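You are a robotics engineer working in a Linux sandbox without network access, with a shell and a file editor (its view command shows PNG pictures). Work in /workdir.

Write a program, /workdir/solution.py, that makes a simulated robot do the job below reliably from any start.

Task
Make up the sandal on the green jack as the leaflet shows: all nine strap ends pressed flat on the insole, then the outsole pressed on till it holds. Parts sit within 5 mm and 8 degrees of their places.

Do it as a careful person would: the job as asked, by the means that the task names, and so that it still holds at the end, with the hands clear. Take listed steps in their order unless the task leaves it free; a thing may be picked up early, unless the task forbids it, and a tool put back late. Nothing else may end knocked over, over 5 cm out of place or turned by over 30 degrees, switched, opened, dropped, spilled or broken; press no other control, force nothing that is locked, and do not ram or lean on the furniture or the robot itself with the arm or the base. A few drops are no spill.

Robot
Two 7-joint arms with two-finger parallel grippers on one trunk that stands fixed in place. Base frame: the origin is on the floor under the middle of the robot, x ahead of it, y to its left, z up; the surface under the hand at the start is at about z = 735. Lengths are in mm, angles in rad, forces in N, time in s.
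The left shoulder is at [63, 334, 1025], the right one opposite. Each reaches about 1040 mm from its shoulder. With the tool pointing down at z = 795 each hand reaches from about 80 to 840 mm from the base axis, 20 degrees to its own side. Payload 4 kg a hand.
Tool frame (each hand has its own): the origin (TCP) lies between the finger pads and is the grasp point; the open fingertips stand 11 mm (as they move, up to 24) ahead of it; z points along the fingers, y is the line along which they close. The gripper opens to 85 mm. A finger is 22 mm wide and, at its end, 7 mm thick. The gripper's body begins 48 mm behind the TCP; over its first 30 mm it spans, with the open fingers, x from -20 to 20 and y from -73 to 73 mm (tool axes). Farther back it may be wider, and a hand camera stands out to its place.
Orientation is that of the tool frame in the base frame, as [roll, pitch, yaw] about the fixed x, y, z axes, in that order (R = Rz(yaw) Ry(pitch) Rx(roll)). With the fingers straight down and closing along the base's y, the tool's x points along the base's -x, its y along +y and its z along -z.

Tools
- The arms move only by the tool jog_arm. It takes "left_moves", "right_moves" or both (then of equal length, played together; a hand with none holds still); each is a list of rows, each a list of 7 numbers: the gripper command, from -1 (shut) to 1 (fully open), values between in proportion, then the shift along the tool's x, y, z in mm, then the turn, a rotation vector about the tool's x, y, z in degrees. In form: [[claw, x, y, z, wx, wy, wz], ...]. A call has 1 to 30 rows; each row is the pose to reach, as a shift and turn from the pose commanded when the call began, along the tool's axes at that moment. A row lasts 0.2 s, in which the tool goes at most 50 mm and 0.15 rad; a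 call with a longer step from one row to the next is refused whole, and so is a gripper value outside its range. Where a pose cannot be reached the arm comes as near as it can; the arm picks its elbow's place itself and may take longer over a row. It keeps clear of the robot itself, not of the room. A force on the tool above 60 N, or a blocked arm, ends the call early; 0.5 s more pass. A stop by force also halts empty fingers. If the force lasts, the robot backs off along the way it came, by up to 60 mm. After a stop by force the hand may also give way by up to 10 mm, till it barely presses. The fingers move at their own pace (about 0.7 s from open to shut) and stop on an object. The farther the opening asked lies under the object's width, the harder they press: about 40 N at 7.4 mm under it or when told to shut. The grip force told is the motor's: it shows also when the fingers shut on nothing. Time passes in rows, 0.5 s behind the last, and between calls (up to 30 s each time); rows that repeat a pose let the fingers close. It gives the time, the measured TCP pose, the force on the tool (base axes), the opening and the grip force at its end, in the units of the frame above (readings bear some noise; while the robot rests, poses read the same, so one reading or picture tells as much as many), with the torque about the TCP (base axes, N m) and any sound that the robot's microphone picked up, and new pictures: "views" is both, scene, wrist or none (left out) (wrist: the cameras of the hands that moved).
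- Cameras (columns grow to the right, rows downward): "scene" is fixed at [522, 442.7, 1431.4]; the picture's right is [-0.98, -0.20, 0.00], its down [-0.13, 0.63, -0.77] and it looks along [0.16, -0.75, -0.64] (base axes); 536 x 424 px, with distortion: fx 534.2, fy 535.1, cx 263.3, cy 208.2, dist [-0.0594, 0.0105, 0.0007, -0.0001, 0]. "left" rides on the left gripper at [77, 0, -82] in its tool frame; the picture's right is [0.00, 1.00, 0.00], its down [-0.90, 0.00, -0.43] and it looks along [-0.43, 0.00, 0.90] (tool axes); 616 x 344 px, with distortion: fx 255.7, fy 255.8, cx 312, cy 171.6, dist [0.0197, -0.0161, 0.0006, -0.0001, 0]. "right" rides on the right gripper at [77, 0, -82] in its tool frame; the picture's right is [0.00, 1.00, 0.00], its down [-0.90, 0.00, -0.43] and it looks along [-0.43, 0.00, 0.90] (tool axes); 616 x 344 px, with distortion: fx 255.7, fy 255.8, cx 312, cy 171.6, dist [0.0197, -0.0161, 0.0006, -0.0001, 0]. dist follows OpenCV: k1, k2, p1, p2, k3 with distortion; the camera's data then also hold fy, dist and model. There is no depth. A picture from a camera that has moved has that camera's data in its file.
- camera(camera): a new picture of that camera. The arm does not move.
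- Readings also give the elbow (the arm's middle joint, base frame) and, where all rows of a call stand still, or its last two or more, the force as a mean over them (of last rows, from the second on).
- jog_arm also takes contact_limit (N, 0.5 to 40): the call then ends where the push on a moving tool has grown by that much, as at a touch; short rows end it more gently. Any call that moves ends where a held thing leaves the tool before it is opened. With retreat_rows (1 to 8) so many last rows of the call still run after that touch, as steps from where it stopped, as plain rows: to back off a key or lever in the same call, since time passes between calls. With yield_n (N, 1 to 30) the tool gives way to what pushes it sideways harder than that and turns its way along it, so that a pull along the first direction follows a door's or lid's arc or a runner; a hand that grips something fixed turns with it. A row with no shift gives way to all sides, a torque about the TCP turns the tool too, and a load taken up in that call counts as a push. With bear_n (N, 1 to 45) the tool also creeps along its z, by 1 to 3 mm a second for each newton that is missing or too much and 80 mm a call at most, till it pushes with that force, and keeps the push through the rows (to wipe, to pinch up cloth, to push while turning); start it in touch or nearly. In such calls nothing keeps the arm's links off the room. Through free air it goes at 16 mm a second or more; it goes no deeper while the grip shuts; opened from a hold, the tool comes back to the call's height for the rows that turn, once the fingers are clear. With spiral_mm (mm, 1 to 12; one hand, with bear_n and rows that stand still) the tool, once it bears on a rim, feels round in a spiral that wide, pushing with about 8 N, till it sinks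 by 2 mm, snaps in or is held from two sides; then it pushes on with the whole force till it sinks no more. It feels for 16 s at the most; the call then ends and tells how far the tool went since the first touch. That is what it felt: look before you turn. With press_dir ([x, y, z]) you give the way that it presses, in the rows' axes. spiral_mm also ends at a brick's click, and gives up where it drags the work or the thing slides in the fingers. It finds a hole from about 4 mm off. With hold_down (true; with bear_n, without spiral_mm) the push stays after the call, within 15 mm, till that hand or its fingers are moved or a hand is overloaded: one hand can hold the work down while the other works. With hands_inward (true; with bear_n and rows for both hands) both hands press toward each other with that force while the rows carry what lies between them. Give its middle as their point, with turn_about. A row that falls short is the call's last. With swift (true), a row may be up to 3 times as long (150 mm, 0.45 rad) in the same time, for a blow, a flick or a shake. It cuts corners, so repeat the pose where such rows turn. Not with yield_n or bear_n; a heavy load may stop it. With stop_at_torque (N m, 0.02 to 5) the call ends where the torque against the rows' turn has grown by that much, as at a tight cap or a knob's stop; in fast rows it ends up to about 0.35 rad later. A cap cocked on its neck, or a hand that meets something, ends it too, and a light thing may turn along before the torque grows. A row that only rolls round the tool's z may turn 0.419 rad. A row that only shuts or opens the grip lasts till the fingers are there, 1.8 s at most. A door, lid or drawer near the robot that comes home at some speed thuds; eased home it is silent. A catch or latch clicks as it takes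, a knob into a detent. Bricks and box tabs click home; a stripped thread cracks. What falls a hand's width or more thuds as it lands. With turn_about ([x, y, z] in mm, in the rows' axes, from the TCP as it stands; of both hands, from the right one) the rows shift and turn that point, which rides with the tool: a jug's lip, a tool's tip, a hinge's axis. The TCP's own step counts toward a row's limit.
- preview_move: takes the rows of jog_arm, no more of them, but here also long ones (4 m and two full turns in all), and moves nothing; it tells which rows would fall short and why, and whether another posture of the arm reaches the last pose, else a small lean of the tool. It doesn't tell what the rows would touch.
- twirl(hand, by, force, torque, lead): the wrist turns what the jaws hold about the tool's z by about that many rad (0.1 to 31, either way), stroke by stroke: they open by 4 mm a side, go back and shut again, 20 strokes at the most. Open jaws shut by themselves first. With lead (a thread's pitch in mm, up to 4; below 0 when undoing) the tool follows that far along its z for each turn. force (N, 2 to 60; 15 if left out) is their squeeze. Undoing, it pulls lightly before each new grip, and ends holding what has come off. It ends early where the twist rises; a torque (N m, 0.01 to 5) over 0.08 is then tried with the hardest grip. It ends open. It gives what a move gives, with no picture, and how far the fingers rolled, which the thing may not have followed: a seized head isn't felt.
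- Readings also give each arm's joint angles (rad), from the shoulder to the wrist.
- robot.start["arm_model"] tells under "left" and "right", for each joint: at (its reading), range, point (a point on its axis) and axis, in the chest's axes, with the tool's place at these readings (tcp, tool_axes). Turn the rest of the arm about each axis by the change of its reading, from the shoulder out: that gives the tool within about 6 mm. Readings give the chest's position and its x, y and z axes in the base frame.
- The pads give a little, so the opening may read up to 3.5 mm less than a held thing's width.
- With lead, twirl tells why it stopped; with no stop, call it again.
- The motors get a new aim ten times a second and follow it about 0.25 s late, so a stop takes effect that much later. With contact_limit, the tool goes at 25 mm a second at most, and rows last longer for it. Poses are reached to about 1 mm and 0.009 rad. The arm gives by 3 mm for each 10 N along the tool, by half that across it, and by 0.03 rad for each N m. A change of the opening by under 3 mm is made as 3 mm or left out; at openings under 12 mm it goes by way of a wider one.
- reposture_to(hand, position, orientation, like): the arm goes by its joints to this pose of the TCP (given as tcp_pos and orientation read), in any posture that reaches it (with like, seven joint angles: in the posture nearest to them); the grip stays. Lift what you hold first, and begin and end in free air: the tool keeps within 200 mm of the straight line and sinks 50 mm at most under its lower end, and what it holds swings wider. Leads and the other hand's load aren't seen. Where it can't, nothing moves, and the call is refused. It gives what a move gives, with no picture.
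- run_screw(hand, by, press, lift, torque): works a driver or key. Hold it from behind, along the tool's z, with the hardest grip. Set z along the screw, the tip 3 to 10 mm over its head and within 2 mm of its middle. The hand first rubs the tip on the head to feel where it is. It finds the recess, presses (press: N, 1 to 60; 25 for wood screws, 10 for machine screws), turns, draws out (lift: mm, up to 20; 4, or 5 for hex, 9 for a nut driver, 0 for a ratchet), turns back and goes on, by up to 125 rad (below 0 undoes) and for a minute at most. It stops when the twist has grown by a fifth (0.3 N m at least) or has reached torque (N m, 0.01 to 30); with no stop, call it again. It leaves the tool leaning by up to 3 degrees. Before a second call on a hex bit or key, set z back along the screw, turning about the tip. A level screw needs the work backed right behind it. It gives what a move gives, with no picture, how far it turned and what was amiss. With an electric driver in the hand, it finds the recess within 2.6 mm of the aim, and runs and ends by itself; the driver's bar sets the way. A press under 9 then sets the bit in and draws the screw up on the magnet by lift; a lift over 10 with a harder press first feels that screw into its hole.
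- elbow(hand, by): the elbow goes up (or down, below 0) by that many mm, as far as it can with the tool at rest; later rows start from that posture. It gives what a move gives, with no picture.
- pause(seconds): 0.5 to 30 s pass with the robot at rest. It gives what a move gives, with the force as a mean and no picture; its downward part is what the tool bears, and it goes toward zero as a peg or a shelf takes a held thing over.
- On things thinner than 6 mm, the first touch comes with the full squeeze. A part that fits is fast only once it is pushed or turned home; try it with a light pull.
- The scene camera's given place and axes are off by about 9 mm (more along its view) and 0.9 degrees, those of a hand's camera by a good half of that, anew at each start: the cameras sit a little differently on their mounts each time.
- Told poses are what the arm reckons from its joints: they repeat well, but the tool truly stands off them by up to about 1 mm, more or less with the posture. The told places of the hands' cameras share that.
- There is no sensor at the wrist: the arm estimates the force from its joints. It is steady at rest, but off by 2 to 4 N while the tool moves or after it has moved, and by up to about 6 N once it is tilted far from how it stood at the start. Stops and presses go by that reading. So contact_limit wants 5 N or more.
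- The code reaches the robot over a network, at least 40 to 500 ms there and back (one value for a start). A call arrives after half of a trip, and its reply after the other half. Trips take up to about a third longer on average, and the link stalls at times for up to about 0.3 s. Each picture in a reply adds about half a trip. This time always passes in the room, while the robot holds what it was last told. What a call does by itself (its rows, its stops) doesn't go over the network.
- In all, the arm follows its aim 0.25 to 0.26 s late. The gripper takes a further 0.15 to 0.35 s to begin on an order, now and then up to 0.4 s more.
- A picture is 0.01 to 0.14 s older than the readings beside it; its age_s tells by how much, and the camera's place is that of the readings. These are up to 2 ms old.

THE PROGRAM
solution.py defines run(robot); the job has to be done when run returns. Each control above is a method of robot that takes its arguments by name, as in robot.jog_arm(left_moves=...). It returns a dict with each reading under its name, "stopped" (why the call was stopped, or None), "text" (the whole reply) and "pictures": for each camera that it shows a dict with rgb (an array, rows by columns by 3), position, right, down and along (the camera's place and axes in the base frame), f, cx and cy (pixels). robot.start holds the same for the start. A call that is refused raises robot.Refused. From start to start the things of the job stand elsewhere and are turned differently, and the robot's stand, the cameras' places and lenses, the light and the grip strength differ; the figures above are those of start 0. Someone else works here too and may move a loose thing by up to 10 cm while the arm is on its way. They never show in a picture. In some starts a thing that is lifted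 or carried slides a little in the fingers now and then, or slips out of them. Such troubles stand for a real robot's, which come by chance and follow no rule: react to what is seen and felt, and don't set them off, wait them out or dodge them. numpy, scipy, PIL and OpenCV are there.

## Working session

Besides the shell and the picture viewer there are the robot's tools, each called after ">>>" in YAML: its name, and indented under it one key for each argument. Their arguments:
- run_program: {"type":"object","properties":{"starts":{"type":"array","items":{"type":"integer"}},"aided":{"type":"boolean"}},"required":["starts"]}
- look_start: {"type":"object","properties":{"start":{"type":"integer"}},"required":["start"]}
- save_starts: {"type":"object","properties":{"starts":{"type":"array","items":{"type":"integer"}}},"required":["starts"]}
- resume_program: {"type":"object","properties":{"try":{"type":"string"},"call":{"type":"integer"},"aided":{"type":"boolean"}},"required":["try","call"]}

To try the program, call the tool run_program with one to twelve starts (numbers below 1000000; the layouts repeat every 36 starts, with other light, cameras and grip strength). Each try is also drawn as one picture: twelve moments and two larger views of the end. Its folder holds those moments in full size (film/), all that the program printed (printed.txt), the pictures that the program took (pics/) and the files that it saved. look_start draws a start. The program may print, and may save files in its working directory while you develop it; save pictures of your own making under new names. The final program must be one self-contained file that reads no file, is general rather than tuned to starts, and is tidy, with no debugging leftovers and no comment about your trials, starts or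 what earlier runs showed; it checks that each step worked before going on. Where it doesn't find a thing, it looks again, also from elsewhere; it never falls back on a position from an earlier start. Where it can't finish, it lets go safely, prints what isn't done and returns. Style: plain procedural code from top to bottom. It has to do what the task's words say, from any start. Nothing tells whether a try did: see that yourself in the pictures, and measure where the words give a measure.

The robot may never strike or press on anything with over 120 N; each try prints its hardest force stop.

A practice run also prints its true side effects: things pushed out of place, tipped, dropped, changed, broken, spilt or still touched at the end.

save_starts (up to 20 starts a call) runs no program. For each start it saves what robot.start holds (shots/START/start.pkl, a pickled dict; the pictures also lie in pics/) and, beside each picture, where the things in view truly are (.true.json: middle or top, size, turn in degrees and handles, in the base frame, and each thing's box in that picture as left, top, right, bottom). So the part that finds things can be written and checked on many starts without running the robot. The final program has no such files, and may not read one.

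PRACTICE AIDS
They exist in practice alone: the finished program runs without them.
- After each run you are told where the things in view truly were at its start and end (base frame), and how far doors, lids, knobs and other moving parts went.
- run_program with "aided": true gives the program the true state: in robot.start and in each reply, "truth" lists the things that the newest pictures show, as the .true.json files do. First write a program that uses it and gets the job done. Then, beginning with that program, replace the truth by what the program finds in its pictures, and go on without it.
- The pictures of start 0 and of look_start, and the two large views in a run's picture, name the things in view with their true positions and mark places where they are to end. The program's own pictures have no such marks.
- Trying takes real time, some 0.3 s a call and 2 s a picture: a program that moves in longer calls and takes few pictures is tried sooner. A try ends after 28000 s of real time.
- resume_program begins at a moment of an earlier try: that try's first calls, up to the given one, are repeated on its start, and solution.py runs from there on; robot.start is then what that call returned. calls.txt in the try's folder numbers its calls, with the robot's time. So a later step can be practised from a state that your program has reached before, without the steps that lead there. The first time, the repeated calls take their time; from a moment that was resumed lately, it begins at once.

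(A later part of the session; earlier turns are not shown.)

View /workdir/v/a.png

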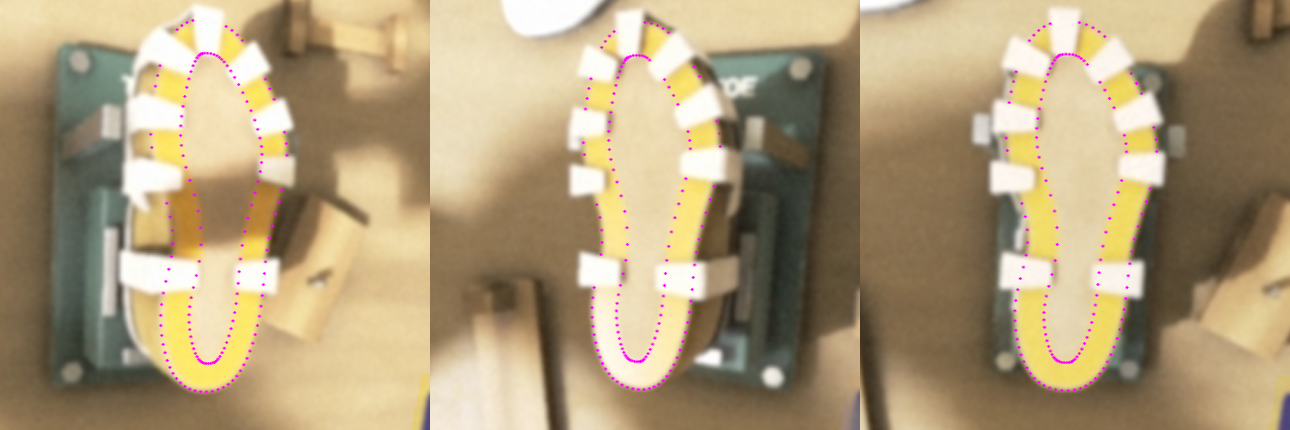

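```bash
cd /workdir && ls && wc -l p/*.py && cat p/a_head.py p/d_move.py p/e_plan.py
```

```text
__pycache__
a.txt
ba.py
calall.py
cam.py
e1.py
e2.py
e3.py
ed.py
fit.py
hook.py
hook2.py
jack.pkl
jack_cam.pkl
jack_tcp.pkl
kin.py
layouts.pkl
lg.sh
lib0.py
mcal.py
mjack.py
mk.sh
mlast.py
mlast2.py
mont.py
mupper.py
o0.txt
o1.txt
off.py
p
p_025
parts.pkl
parts2.pkl
pics
plantest.py
refit.py
res.py
resume.py
runs
rv.py
shots
solution.py
src
start0
straps.pkl
sv.py
t.py
t1.py
t2.py
t3.py
truth.py
tt.py
upper.pkl
v
x.py
   69 p/a_head.py
  224 p/b_shapes.py
  303 p/c_see.py
  173 p/d_move.py
  110 p/e_plan.py
  126 p/f_find.py
  196 p/g_place.py
  109 p/h_press.py
   40 p/i_run.py
 1350 total
"""Lasts a sandal on the jack: upper, last, insole, nine strap ends, outsole.

Parts are found by matching edge models in the hand cameras' pictures. Poses are 4 x 4
matrices in mm, angles are in degrees. A part's own frame lies at its middle, with x
toward the toe and z toward the sole.
"""
from itertools import product

import cv2
import numpy as np
from numpy.linalg import inv, norm
from scipy.interpolate import CubicSpline, PchipInterpolator
from scipy.ndimage import distance_transform_edt
from scipy.spatial.transform import Rotation

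TABLE = 735.0
HANDS = ("left", "right")
world = {}  # the robot, its last reading, and what has been seen so far


# ---------------------------------------------------------------------------- geometry

def frame(position=(0, 0, 0), angles=(0, 0, 0)):
    pose = np.eye(4)
    pose[:3, :3] = Rotation.from_euler("xyz", angles, degrees=True).as_matrix()
    pose[:3, 3] = position
    return pose


def twist(shift, turn):
    pose = frame(shift)
    pose[:3, :3] = Rotation.from_rotvec(turn, degrees=True).as_matrix()
    return pose


def turn_of(pose):
    return Rotation.from_matrix(pose[..., :3, :3]).as_rotvec(degrees=True)


def pointing_down(position, yaw):
    return frame(position, (0, 180, yaw))


def raised(pose, height):
    return frame((0, 0, height)) @ pose


def backed(pose, distance):
    return pose @ frame((0, 0, -distance))


def apart(a, b):
    """Distance and angle between two poses."""
    return norm(a[:3, 3] - b[:3, 3]), norm(turn_of(inv(a) @ b))


def carry(pose, points):
    """Moves points; a direction in columns 3 to 5 is turned with them."""
    points = np.asarray(points, float)
    moved = points[..., :3] @ pose[:3, :3].T + pose[:3, 3]
    if points.shape[-1] == 3:
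        return moved
    return np.concatenate([moved, points[..., 3:] @ pose[:3, :3].T], -1)


def unit(v):
    return v / (norm(v, axis=-1, keepdims=True) + 1e-9)


# ------------------------------------------------------------------------------ moving

WRIST, ARM_REACH = 309.0, 715.0  # from the wrist to the TCP, and from the shoulder to the wrist
CLEAR = TABLE + 150  # all that moves above this height passes over the work
PARKED = {"left": pointing_down((380, 400, 1030), 180), "right": pointing_down((380, -400, 1030), 180)}


def tool(hand):
    return frame(world["reading"][hand + "_tcp_pos"], np.degrees(world["reading"][hand + "_orientation"]))


def gap_of(hand):
    return world["reading"][hand + "_finger_gap"]


def shoulder(hand):
    return np.add(world["arm"][hand]["point"][1], world["chest"])


def arm_chain(hand, angles):
    """For each set of joint angles the tool's pose, and a point and the direction of each axis."""
    model = world["arm"][hand]
    turn, shift, points, axes = np.tile(np.eye(3), (len(angles), 1, 1)), world["chest"], [], []
    for point, axis, change in zip(model["point"], unit(np.array(model["axis"])), (angles - model["at"]).T):
        points.append(turn @ point + shift)
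        axes.append(turn @ axis)
        turn = turn @ Rotation.from_rotvec(np.outer(change, axis)).as_matrix()
        shift = points[-1] - turn @ point
    poses = np.tile(np.eye(4), (len(angles), 1, 1))
    poses[:, :3, 3] = turn @ model["tcp"] + shift
    poses[:, :3, :3] = turn @ Rotation.from_matrix(np.transpose(model["tool_axes"])).as_matrix()
    return poses, np.stack(points, 1), np.stack(axes, 1)


def wrist_offset(hand, poses):
    return poses[..., :3, 3] - WRIST * poses[..., :3, 2] - shoulder(hand)


def solve_arm(hand, poses):
    """Joint angles for each pose, with the elbow up, and by how much they miss it."""
    poses, model = np.reshape(poses, (-1, 4, 4)), world["arm"][hand]
    low, high = np.array(model["range"])[:6].T
    wrist = wrist_offset(hand, poses)
    angles = np.tile([0, 0.6, 0, 1.4, 0, 1.0, 0], (len(poses), 1))
    angles[:, 0] = np.arctan2(wrist[:, 1], wrist[:, 0]) * model["axis"][0][2]
    reached, _, axes = arm_chain(hand, angles)
    roll = Rotation.from_matrix((inv(reached) @ poses)[:, :3, :3]).as_quat()
    angles[:, 6] = 2 * np.arctan2(roll[:, 2], roll[:, 3]) * np.sign((axes[:, 6] * reached[:, :3, 2]).sum(1))
    for damping, easing in [(400, 0.15)] * 35 + [(25, 0)] * 15:
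        reached, points, axes = arm_chain(hand, angles)
        miss = np.c_[poses[:, :3, 3] - reached[:, :3, 3], 300 * np.radians(turn_of(poses @ inv(reached)))]
        columns = np.concatenate([np.cross(axes, reached[:, None, :3, 3] - points), 300 * axes], 2)
        jacobian = columns.transpose(0, 2, 1)
        ease = -easing * (angles * [0, 0, 1, 0, 0.3, 0, 0])[..., None]
        step = ease + columns @ np.linalg.solve(jacobian @ columns + damping * np.eye(6), miss[..., None] - jacobian @ ease)
        angles += step[..., 0] * np.minimum(1, 0.3 / (abs(step).max(1) + 1e-9))
        angles[:, :6] = np.clip(angles[:, :6], low + [0.1, 0.1, 0.1, 0.2, 0.1, 0.1], high - 0.1)
    angles[:, 6] = (angles[:, 6] + np.pi) % (2 * np.pi) - np.pi
    return angles, norm(miss, axis=1)


def strain(hand, poses):
    """How awkward each pose is for the arm: 0 at ease, infinite out of reach."""
    poses = np.array(poses)
    stretch = norm(wrist_offset(hand, poses), axis=-1)
    near, cost = stretch < ARM_REACH + 12, np.full(stretch.shape, np.inf)
    if near.any():
        angles, miss = solve_arm(hand, poses[near])
        over = np.c_[(stretch[near] - ARM_REACH + 15) / 15, (abs(angles[:, 5:]) - (1.75, 2.4)) / 0.15]
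        cost[near] = np.where(miss < 1, np.square(np.maximum(over, 0)).sum(1), np.inf)
    return cost


def hand_hull(gap):
    return np.vstack([box_hull(box, 6) for box in finger_boxes(gap)] + [box_hull(box, 12) for box in HAND_BOXES])


def burden(hand):
    """Points of the hand and of what it holds, in the tool frame."""
    hull = hand_hull(gap_of(hand))
    if hand not in world["held"]:
        return hull
    name, hold = world["held"][hand]
    return np.vstack([hull, carry(hold, world["shapes"][name]["hull"])])


def aloft(hand, pose, hull):
    """The pose raised till the hull is clear of the work, and drawn in till the arm reaches it."""
    pose = raised(pose, max(0, CLEAR - carry(pose, hull)[:, 2].min()))
    wrist = wrist_offset(hand, pose)
    excess = norm(wrist[:2]) - np.sqrt(max(ARM_REACH ** 2 - wrist[2] ** 2, 0))
    return frame((*(-unit(wrist[:2]) * max(0, excess)), 0)) @ pose


def between(a, b, step):
    turn = turn_of(inv(a) @ b)
    n = int(max(norm(b[:3, 3] - a[:3, 3]) / step, norm(turn) / 7.5)) + 1
    return [frame((b[:3, 3] - a[:3, 3]) * k / n) @ a @ twist((0, 0, 0), turn * k / n) for k in range(1, n + 1)]


def move(hand, *way, step=40, gap=None, hold=0, **options):
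    """Goes straight through the poses, at most step mm a row, and stays for hold rows.
    Tells whether it got through without a stop."""
    if gap is not None:
        world["grip"][hand] = float(np.clip(gap / 42.5 - 1, -1, 1))
    origin = tool(hand)
    way = [origin, *(way or [origin])]
    path = [pose for a, b in zip(way, way[1:]) for pose in between(a, b, step)] + [way[-1]] * hold
    for first in range(0, len(path), 30):
        steps = inv(origin) @ np.array(path[first:first + 30])
        rows = np.c_[np.full(len(steps), world["grip"][hand]), steps[:, :3, 3], turn_of(steps)]
        world["reading"] = world["robot"].jog_arm(**{hand + "_moves": rows.tolist()}, **options)
        if world["reading"]["stopped"]:
            return False
        origin = origin @ steps[-1]
    return True


def settle(hand, goal, **options):
    """Takes out what is left between the tool and the goal. Tells whether it is there."""
    for _ in range(3):
        distance, angle = apart(tool(hand), goal)
        if distance < 0.6 and angle < 0.4 or distance > 40 or not move(hand, goal, step=10, hold=1, **options):
            break
    distance, angle = apart(tool(hand), goal)
    return distance < 2.5 and angle < 2


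def travel(hand, goal, gap=None):
    """Goes up, across above the work and down to the goal, turning as the joints would.
    Tells whether it got through without a stop."""
    hull, here = burden(hand), tool(hand)
    first, last = aloft(hand, here, hull), aloft(hand, goal, hull)
    begin, end = np.array(world["reading"][hand + "_joint angles"]), solve_arm(hand, goal)[0][0]
    shares = np.linspace(0, 1, 2 + int(max(abs(end - begin).max() / 0.3, apart(first, last)[0] / 110)))[1:-1, None]
    way = arm_chain(hand, begin + shares * (end - begin))[0] if len(shares) else np.zeros((0, 4, 4))
    way[:, :3, 3] = first[:3, 3] + shares * (last[:3, 3] - first[:3, 3])
    if apart(here, first)[0] > 2 and not move(hand, first):
        return False
    down = [goal] if apart(last, goal)[0] > 0.1 else []
    return move(hand, *[aloft(hand, pose, hull) for pose in way], last, *down, gap=gap, hold=3)


def park(hand):
    if apart(tool(hand), PARKED[hand])[0] > 30 and not travel(hand, PARKED[hand]):
        raise RuntimeError(f"the {hand} arm was stopped on its way aside")


def other(hand):
    return HANDS[hand == "left"]


def leaning(hand, pose, point, angle):
    """The pose leant about a point toward the hand's shoulder."""
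    axis = unit(np.cross((0, 0, 1), shoulder(hand) - point))
    return twist(point, axis * angle) @ frame(-np.array(point)) @ pose


def snap(hand):
    return make_view(hand, world["robot"].camera(camera=hand)["pictures"][hand], gap_of(hand))


def look(hand, target, distance, angles=(0, 0, 0)):
    """A view of the target with the open hand: from above, or swung round it by the angles."""
    aim = frame(target, angles) @ frame((0, 0, distance), (0, -8, 180)) @ frame(angles=(180, 0, 90))
    hull = hand_hull(85)
    poses = [leaning(hand, aim @ inv(world["mount"][hand]), target, angle) for angle in range(0, 46, 5)]
    poses = [aloft(hand, pose, hull) for pose in poses]
    if not travel(hand, poses[(strain(hand, poses) + np.arange(len(poses))).argmin()], gap=85):
        raise RuntimeError(f"the {hand} arm was stopped on its way to look")
    return snap(hand)


# ---------------------------------------------------------------------------- planning
# A grasp tells the tool's pose in a part's frame as it is taken, and as it is held once the
# pads have turned the part straight; also the opening on the way in, and how awkward it is.

ORDER = ("upper", "last", "insole", "outsole")
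SEATS = {"upper": frame((6.9, -2.0, 84.4)), "last": frame((5.8, 0, 81.5)),
         "insole": frame((5.8, 0, 115.2)), "outsole": frame((5.8, 0, 125.5))}  # on the jack
PIN, LEAFLET = (-25, 0, 0), 218  # the jack's pin, and how far behind the jack the leaflet leans back
# Width between the pads, opening on the way in, and opening to let go.
JAWS = {"upper": (14.2, 25, 25), "last": (45.9, 64, 56), "insole": (43.5, 60, 54), "outsole": (39, 74, 74)}


def flattened(pose):
    return frame((*pose[:2, 3], 0), (0, 0, np.degrees(np.arctan2(pose[1, 0], pose[0, 0]))))


def seat_of(name):
    """Where a part belongs. The insole turns with the upper about the pin, and the outsole
    goes where the insole is."""
    jack = world["poses"]["jack"]
    if name == "insole":
        yaw = np.clip(turn_of(inv(jack) @ world["poses"]["upper"])[2], -4, 4)
        return jack @ frame(PIN, (0, 0, yaw)) @ inv(frame(PIN)) @ SEATS[name]
    if name == "outsole":
        return raised(flattened(world["poses"]["insole"]), (jack @ SEATS[name])[2, 3])
    return jack @ SEATS[name]


def side_grasp(x, z, width, angles, flip):
    """The tool across a part's width; the pads' lowest corners stand beside x, at z on average."""
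    roll, pitch, yaw = angles
    pose = frame(angles=(roll, 0, yaw)) @ frame(angles=(0, pitch, 0)) @ pointing_down((0, 0, 0), 180 + flip)
    pad = carry(pose, box_fill(-11, 11, -0.7, 0.7, fingertip(width) - 12, fingertip(width) + 0.7))
    low = pad[pad[:, 2] < pad[:, 2].min() + 6]
    return frame((x - low[:, 0].mean(), -1.5 - low[:, 1].mean(), z - low[:, 2].min())) @ pose


def grasps(name):
    width, opening, _ = JAWS[name]
    if name == "upper":  # by the two edges of a heel strap
        for (strap, side), tilt, flip in product(zip(STRAPS[7:], (-1, 1)), range(0, 81, 10), (0, 180)):
            pose = frame((*strap[:2], 18), (-tilt * side, 0, 0)) @ pointing_down((0, 0, 17), 90 * side + flip)
            yield dict(taken=pose, held=pose, opening=opening, cost=abs(tilt - 30) / 20 + flip / 120)
        return
    rolls, yaws = ([0], [0]) if name == "last" else (range(-6, 7, 3), range(-30, 31, 6))
    for roll, pitch, yaw, flip in product(rolls, range(-50, 41, 10), yaws, (0, 180)):
        x, z = {"last": (-48, 13 - 0.08 * abs(pitch)),
                "insole": (-48, -3.2 - 0.38 * abs(roll) - 0.04 * abs(pitch)),
                "outsole": (-22, -5.5 + 0.35 * abs(roll))}[name]
        taken, held = [side_grasp(x, z, width, (roll, pitch, turn), flip) for turn in (yaw, np.clip(yaw, -6, 6))]
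        yield dict(taken=taken, held=held, opening=min(85, opening + 0.45 * abs(yaw)),
                   cost=(roll / 3) ** 2 + ((pitch + 10) / 25) ** 2 + (yaw / 11) ** 2 + flip / 120)


def drawn_off(pose, distance):
    """The tool's pose drawn off what is between its jaws, as nearly upward as the jaws allow."""
    return frame(distance * unit((0, 0, 1) - pose[2, 1] * pose[:3, 1])) @ pose


def clearance(points, things):
    least = ROOM
    for shape, pose in things:
        cells = (carry(inv(pose), points) + 0.5 - shape["corner"]).astype(int)
        least = min(least, shape["distance"].ravel()[np.ravel_multi_index(cells.T, shape["grid"].shape, mode="clip")].min())
    return least


def things_but(*names):
    """The jack and the parts that have been seen, as (shape, pose)."""
    return [(world["shapes"][name], pose) for name, pose in world["poses"].items() if name not in names]


def risk(name, place, grasp, opening):
    """How near the hand comes to other things as it takes or leaves a part at a place."""
    hull = hand_hull(opening)
    points = np.vstack([carry(drawn_off(place @ grasp, back), hull) for back in (0, 12, 25, 45)])
    room = min(clearance(points, things_but(name)), 2 + clearance(points, [(world["shapes"][name], place)]))
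    if room < 2.5 or points[:, 2].min() < TABLE - 1:
        return np.inf
    beyond = (carry(inv(world["poses"]["jack"]), points) @ (1, 0, -0.3)).max() - LEAFLET
    return (max(0, 7 - room) / 2.5) ** 2 + max(0, beyond / 5) ** 2


def choose_grasp(name, seat, favoured=None):
    """The hand and the grasp that bring a part from where it is to a seat with most ease.
    Grasps like those that have failed count as harder."""
    pose, ways, options = world["poses"][name], world["grasps"][name], []
    taken, held = [np.array([way[key] for way in ways]) for key in ("taken", "held")]
    costs = np.array([way["cost"] for way in ways])
    for failed in world["failed"][name]:
        costs += 3 * np.exp(-norm(turn_of(inv(failed) @ taken), axis=1) / 20)
    stations = np.stack([pose @ taken, raised(pose, 45) @ taken, seat @ held, raised(seat, 60) @ held], 1)
    for hand in HANDS:
        options += [(cost - 2 * (hand == favoured), hand, k) for k, cost in enumerate(costs + strain(hand, stations).max(1))]
    best = (np.inf, None, None)
    for cost, hand, k in sorted(options):
        if cost >= best[0]:
            break
        cost += risk(name, pose, taken[k], ways[k]["opening"])
        if cost < best[0]:
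            cost += risk(name, seat, held[k], JAWS[name][2])
        if cost < best[0]:
            best = (cost, hand, ways[k])
    return best[1:]


def hand_for(name):
    return choose_grasp(name, world["poses"]["jack"] @ SEATS[name])[0] or HANDS[int(world["poses"][name][1, 3] < -50)]
```

```bash
cd /workdir && cat p/f_find.py p/g_place.py
```

```text
# ----------------------------------------------------------------------------- finding

AREA = (660, -100), (330, 440)  # the middle of the table's part that is searched, and how far round it
# The agreement that makes a best match count. From CERTAIN times that, no other is looked for.
SURE, CERTAIN = {"jack": 0.4, "upper": 0.35, "last": 0.42, "insole": 0.44, "outsole": 0.48}, 1.45
# How things may lie: roll, pitch, and the height of their lowest point over the table.
LIES = {"jack": [(0, 0, 0)],
        "upper": [(0, 0, 1), (0, 0, 13), (-66, 4, 2), (-45, 15, 2), (-24, 28, 2), (0, 32, 2), (0, 16, 2),
                  (24, 28, 2), (45, 22, 2), (64, 10, 2)],
        "last": [(0, 0, 20)], "insole": [(0, 0, 12), (0, 0, 0)], "outsole": [(0, 0, 0)]}


def lies_of(name):
    turns = [(frame(angles=(roll, pitch, 0)), height) for roll, pitch, height in LIES[name]]
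    return [raised(turn, TABLE + height - 1 - carry(turn, world["shapes"][name]["hull"])[:, 2].min())
            for turn, height in turns]


def survey(count):
    """Views of the whole table. Each survey looks from other places than the one before."""
    shift, roll = [(0, 0), (50, 12), (-50, -12)][count % 3]
    views = []
    for hand, outer, inner in (("right", -400, -160), ("left", 200, -40)):
        park(other(hand))
        for x, y in [(x, outer) for x in (490, 650, 810)] + [(x, inner) for x in (810, 650, 490)]:
            views.append(look(hand, (x, y + shift, TABLE), 380, (roll, 0, 0)))
    return views


def best_of(matches):
    return max(matches, key=lambda match: match[0])


def search(name, views, middle, reach, cell, lies):
    """The best match of a thing in the views, with its agreement."""
    shape, found = world["shapes"][name], []
    for pose in hunt(shape, views, lies, middle, reach, cell, 8):
        near = sorted(views, key=lambda view: -unit(project(view, pose[:3, 3])[1])[2])[:4]
        if name == "jack":
            pose = refine(shape, pose, near, LEVEL, COARSE, shift=8)
        else:
            pose = refine(shape, pose, near, FREE, FINE)
        found.append((agreement(shape, pose, near), pose))
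    return best_of(found)


def find_jack():
    """Finds the jack, sets both hand cameras right on it, and finds the parts roughly."""
    for count in range(3):
        views = survey(count)
        rough, jacks, scores = search("jack", views, *AREA, 3, lies_of("jack"))[1], {}, []
        for hand in HANDS:
            park(other(hand))
            close = [look(hand, carry(rough, (0, 0, 40)), 235, angles)
                     for angles in ((0, 0, 0), (0, -25, -80), (0, -25, 80), (0, -20, 0))]
            tones = [view["tone"] for view in views + close if view["hand"] == hand]
            blended = {key: close[0][key] for key in ("hand", "lens", "told", "tool", "gap")}
            jacks[hand] = calibrate(hand, rough, close, dict(blended, tone=np.mean(tones, 0)))
            scores.append(agreement(world["shapes"]["jack"], jacks[hand], close))
        if min(scores) > SURE["jack"] and apart(*jacks.values())[0] < 5:
            world.update(jack=jacks, survey=views)
            world["poses"]["jack"] = jacks["right"]
            for name in ORDER:
                world["poses"][name] = search(name, views, *AREA, 3, lies_of(name))[1]
            return
        world["mount_error"] = dict.fromkeys(HANDS, np.eye(4))
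    raise RuntimeError("the jack was not found")


def bare_place(views):
    """The plainest patch of table top that is in easy reach and away from the other things."""
    points = np.stack(np.meshgrid(np.arange(270, 860, 3), np.arange(-480, 380, 3), [TABLE]), -1)[:, :, 0]
    clutter, votes = 0.3, 0.3
    for view in views:
        pixels = project(view, points)[0]
        tone = sample(view["tone"], pixels)
        free = cv2.erode(sample(open_pixels(view), pixels, cv2.INTER_NEAREST), np.ones((5, 5), np.uint8))
        clutter = clutter + free * (norm(edge_field(tone, 0.5), axis=2) + 1 - colour_share("wood", tone))
        votes = votes + free
    clutter = np.pad((clutter / votes)[2:-2, 2:-2], 2, constant_values=3)
    cost = cv2.blur(clutter ** 4, (70, 44)).clip(0) ** 0.25 + norm(points[..., :2] - (550, 0), axis=2) / 3000
    for pose in world["poses"].values():
        cost += np.maximum(0, 1 - norm(points[..., :2] - pose[:2, 3], axis=2) / 180)
    return frame(points.reshape(-1, 3)[cost.argmin()])


def see_with(hand):
    """Shifts all that has been seen to where this hand's camera sees it."""
    change = world["jack"][hand] @ inv(world["poses"]["jack"])
    world["poses"] = {name: change @ pose for name, pose in world["poses"].items()}


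def close_views(hand, pose, distance=235, swing=0):
    park(other(hand))
    return [look(hand, pose[:3, 3], distance, (roll, 0, swing)) for roll in (-25, 25, 0)]


def measure(name, pose, views):
    """A thing's pose near a guess, with its agreement."""
    shape, others = world["shapes"][name], things_but(name)
    poses = [refine(shape, pose, views, FREE, reaches, others) for reaches in (FINE, COARSE)]
    return best_of([(agreement(shape, pose, views, others), pose) for pose in poses])


def locate(name, hand):
    """Measures a part from close by. Where it is not at its last known place, looks round
    that place, and then over the whole table. Returns the views that showed it."""
    for count, swing in enumerate((0, 0, 35, -35, 0), 1):
        see_with(hand)
        guess = world["poses"][name]
        views = close_views(hand, guess, swing=swing)
        score, pose = measure(name, guess, views)
        if score < CERTAIN * SURE[name]:
            found = search(name, views, guess[:2, 3], (130, 130), 2, lies_of(name) + [frame((0, 0, guess[2, 3]))])[1]
            score, pose = best_of([(score, pose), measure(name, found, views)])
        if score > SURE[name] and apart(pose, guess)[0] < 40:
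            world["poses"][name] = pose
            return views
        if score < SURE[name]:
            score, pose = best_of([(score, pose), search(name, survey(count), *AREA, 3, lies_of(name))])
        if score > 0.7 * SURE[name] and apart(pose, guess)[0] > 10:
            world["poses"][name] = pose
            hand = hand_for(name)
    raise RuntimeError(f"the {name} was not found")


# ---------------------------------------------------------------------------- placing

# How far a part may be off its seat: sideways, in height, and in angle.
FITS = {"upper": (3.0, 2.5, 4.0), "last": (2.5, 2.0, 3.5), "insole": (1.5, 2.5, 3.0), "outsole": (1.5, 3.0, 3.0)}
# How freely one picture may correct the way a part sits in the hand.
IN_HAND = {"upper": FREE, "last": (8, 1, 1, 0.3, 2, 1), "insole": (8, 1, 1, 1, 2, 2), "outsole": (8, 2, 0.5, 0.1, 2, 3)}


def seated(name, allowance):
    error = inv(seat_of(name)) @ world["poses"][name]
    return all(np.array([norm(error[:2, 3]), abs(error[2, 3]), norm(turn_of(error))]) < np.multiply(FITS[name], allowance))


def let_go(hand, opening):
    world["held"].pop(hand, None)
    move(hand, gap=opening, hold=4)
    move(hand, drawn_off(tool(hand), 45), step=12)


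def holding(hand):
    return gap_of(hand) > 0.5 * JAWS[world["held"][hand][0]][0]


def grip(hand, name, grasp, views):
    """Shuts the hand on a part, if it is still seen in its place. Tells whether it is held."""
    shape, pose = world["shapes"][name], world["poses"][name]
    park(other(hand))
    if not travel(hand, drawn_off(pose @ grasp["taken"], 45), gap=grasp["opening"]):
        return False
    view = snap(hand)
    pose = refine(shape, pose, views + [view], (3, 3, 2, 2, 2, 3), FINE, things_but(name))
    if agreement(shape, pose, [view], things_but(name)) < 0.55 * SURE[name]:
        return False
    goal = pose @ grasp["taken"]
    settle(hand, drawn_off(goal, 30))
    for _ in range(2):
        if move(hand, goal, step=5, hold=1, contact_limit=7):
            break
    if apart(tool(hand), goal)[0] < 4:
        if not move(hand, gap=0, hold=5):
            move(hand, hold=3)
        world["held"][hand] = name, inv(grasp["held"]) @ grasp["taken"] @ inv(tool(hand)) @ pose
        if holding(hand) and gap_of(hand) < (64 if name == "outsole" else JAWS[name][0] + 5):
            return True
    let_go(hand, grasp["opening"])
    return False


def slips(shape, pose, view, others):
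    """The poses that suit the view best, of those into which a held part may have slid or swung."""
    pads, across, up = carry(view["tool"], (0, 0, 15)), view["tool"][:3, 1], pose[:3, 2]
    sinks = (0, 5, 10) if np.ptp(shape["hull"][:, 2]) > 30 else [0]
    edges = edges_seen(shape, pose, eye_of(view)[:3, 3], others)
    edges, field, found = edges[::1 + len(edges) // 150], edge_field(view["tone"], 2.5), []
    for along, sink, swing, yaw in product(range(-15, 16, 3), sinks, range(-28, 29, 4), range(-21, 22, 3)):
        shift = along * np.cross(across, up) - sink * up
        guess = twist(pads + shift, swing * across + yaw * up) @ frame(-pads) @ pose
        _, pixels, normals = edge_pixels(view, carry(guess, edges))
        if len(pixels):
            score = (sample(field, pixels) * doubled(normals)).sum() / (len(pixels) + 30)
            found.append((score * (1 - norm((along, sink, swing, yaw)) / 150), guess))
    return [guess for _, guess in sorted(found, key=lambda match: -match[0])[:12]]


def look_at_held(hand):
    """Measures how the part sits between the fingers. Tells whether it was seen there."""
    name, hold = world["held"][hand]
    if not holding(hand):
        return False
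    shape = outsole_shape(min(1, gap_of(hand) / 60)) if name == "outsole" else world["shapes"][name]
    view, others = snap(hand), things_but(name)

    def match(guess):
        pose = refine(shape, guess, [view], IN_HAND[name], (8, 8, 6, 4, 3, 2, 2, 1.5), others)
        return agreement(shape, pose, [view], others), pose

    score, pose = match(tool(hand) @ hold)
    guesses = slips(shape, tool(hand) @ hold, view, others) if score < 1.2 * SURE[name] else []
    score, pose = best_of([(score + 0.05, pose), *map(match, guesses)])
    if score > 0.7 * SURE[name]:
        world["held"][hand] = name, inv(tool(hand)) @ pose
    return score > 0.7 * SURE[name]


def lay(hand, seat):
    """Lifts the held part, sets it down on a seat and lets go. Tells whether it got there."""
    name = world["held"][hand][0]

    def over(height):
        return raised(seat, height) @ inv(world["held"][hand][1])

    if not (move(hand, raised(tool(hand), 30), step=8) and travel(hand, aloft(hand, over(35), burden(hand)))
            and look_at_held(hand)):
        return False
    for attempt in range(3):
        if tool(hand)[2, 3] > over(65)[2, 3]:
            move(hand, over(65), step=25)
        move(hand, over(35), step=10, hold=1, contact_limit=8)
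        if not look_at_held(hand):
            return False
        settle(hand, over(32), contact_limit=8)
        move(hand, over(8), step=5, contact_limit=6 + 2 * attempt)
        if apart(tool(hand), over(8))[0] < 3:
            move(hand, over(-4), step=2, contact_limit=5)
        elif name == "last" and attempt:
            move(hand, hold=10, bear_n=10, spiral_mm=4, press_dir=(-tool(hand)[2, :3]).tolist())
        if tool(hand)[2, 3] < over(4.5)[2, 3]:
            world["poses"][name] = seat
            let_go(hand, JAWS[name][2])
            return True
        move(hand, raised(tool(hand), 30), step=10)
    return False


def put_back(hand):
    """Sets what the hand still holds down where it was taken from."""
    name, hold = world["held"][hand]
    move(hand, hold=4)
    back = world["poses"][name] @ inv(hold)
    if holding(hand) and travel(hand, raised(back, 30)):
        move(hand, raised(back, -10), step=3, contact_limit=6)
    let_go(hand, JAWS[name][1])


def slide(hand, seat):
    """Slides the held sole onto its seat without lifting it, and lets go."""
    name = world["held"][hand][0]
    look_at_held(hand)
    pose = tool(hand) @ world["held"][hand][1]
    goal = pose @ flattened(inv(pose) @ seat) @ inv(world["held"][hand][1])
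    move(hand, goal, step=1.5, hold=2, contact_limit=12)
    settle(hand, goal, contact_limit=8)
    world["poses"][name] = tool(hand) @ world["held"][hand][1]
    let_go(hand, JAWS[name][2])


def stopover(name):
    """A seat on the bare table to which a hand can bring a sole, to take it anew there."""
    spot = raised(bare_place(world["survey"]), 2 - world["shapes"][name]["hull"][:, 2].min())
    for yaw in (0, -45, 45, -90, 90, -135, 135, 180):
        seat = spot @ frame(angles=(0, 0, yaw))
        if name.endswith("sole") and choose_grasp(name, seat)[0]:
            return seat
    raise RuntimeError(f"the {name} lies where no hand can take it")


def bring(name, seat, views):
    """Takes a part to a seat, if the hand that has just seen it is the best for that. Returns the best hand."""
    hand, grasp = choose_grasp(name, seat, views[0]["hand"])
    if hand is None:
        return bring(name, stopover(name), views)
    if hand != views[0]["hand"]:
        return hand
    error = inv(seat) @ world["poses"][name]
    if not grip(hand, name, grasp, views):
        world["failed"][name].append(grasp["taken"])
    elif name.endswith("sole") and norm(error[:3, 3]) < 15 and abs(error[2, 3]) < 3 and norm(turn_of(error)[:2]) < 3.5:
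        slide(hand, seat)
    elif not lay(hand, seat):
        put_back(hand)
    return hand


def place(name, hand, allowance=1.0):
    """Brings a part to its seat, and again till it is seen to sit there. Returns the hand that did it."""
    for attempt in range(9):
        views = locate(name, hand)
        if seated(name, allowance + attempt / 10):
            if name == "last":
                world["poses"]["upper"] = measure("upper", world["poses"]["upper"], views)[1]
            return views[0]["hand"]
        hand = bring(name, seat_of(name), views)
    raise RuntimeError(f"the {name} does not sit on its seat")


def insole_barred():
    """Whether the upper and the last, once on the jack, would bar the hands' way to the insole."""
    now = world["poses"]
    world["poses"] = dict(now, upper=seat_of("upper"), last=seat_of("last"))
    hand = choose_grasp("insole", now["jack"] @ SEATS["insole"])[0]
    world["poses"] = now
    return hand is None


def free_insole():
    """Lays the insole within easy reach first, where it could not be taken later."""
    hand = hand_for("insole")
    for _ in range(4):
        if insole_barred():
            views = locate("insole", hand)
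            if insole_barred():
                hand = bring("insole", stopover("insole"), views)
                continue
        return
```

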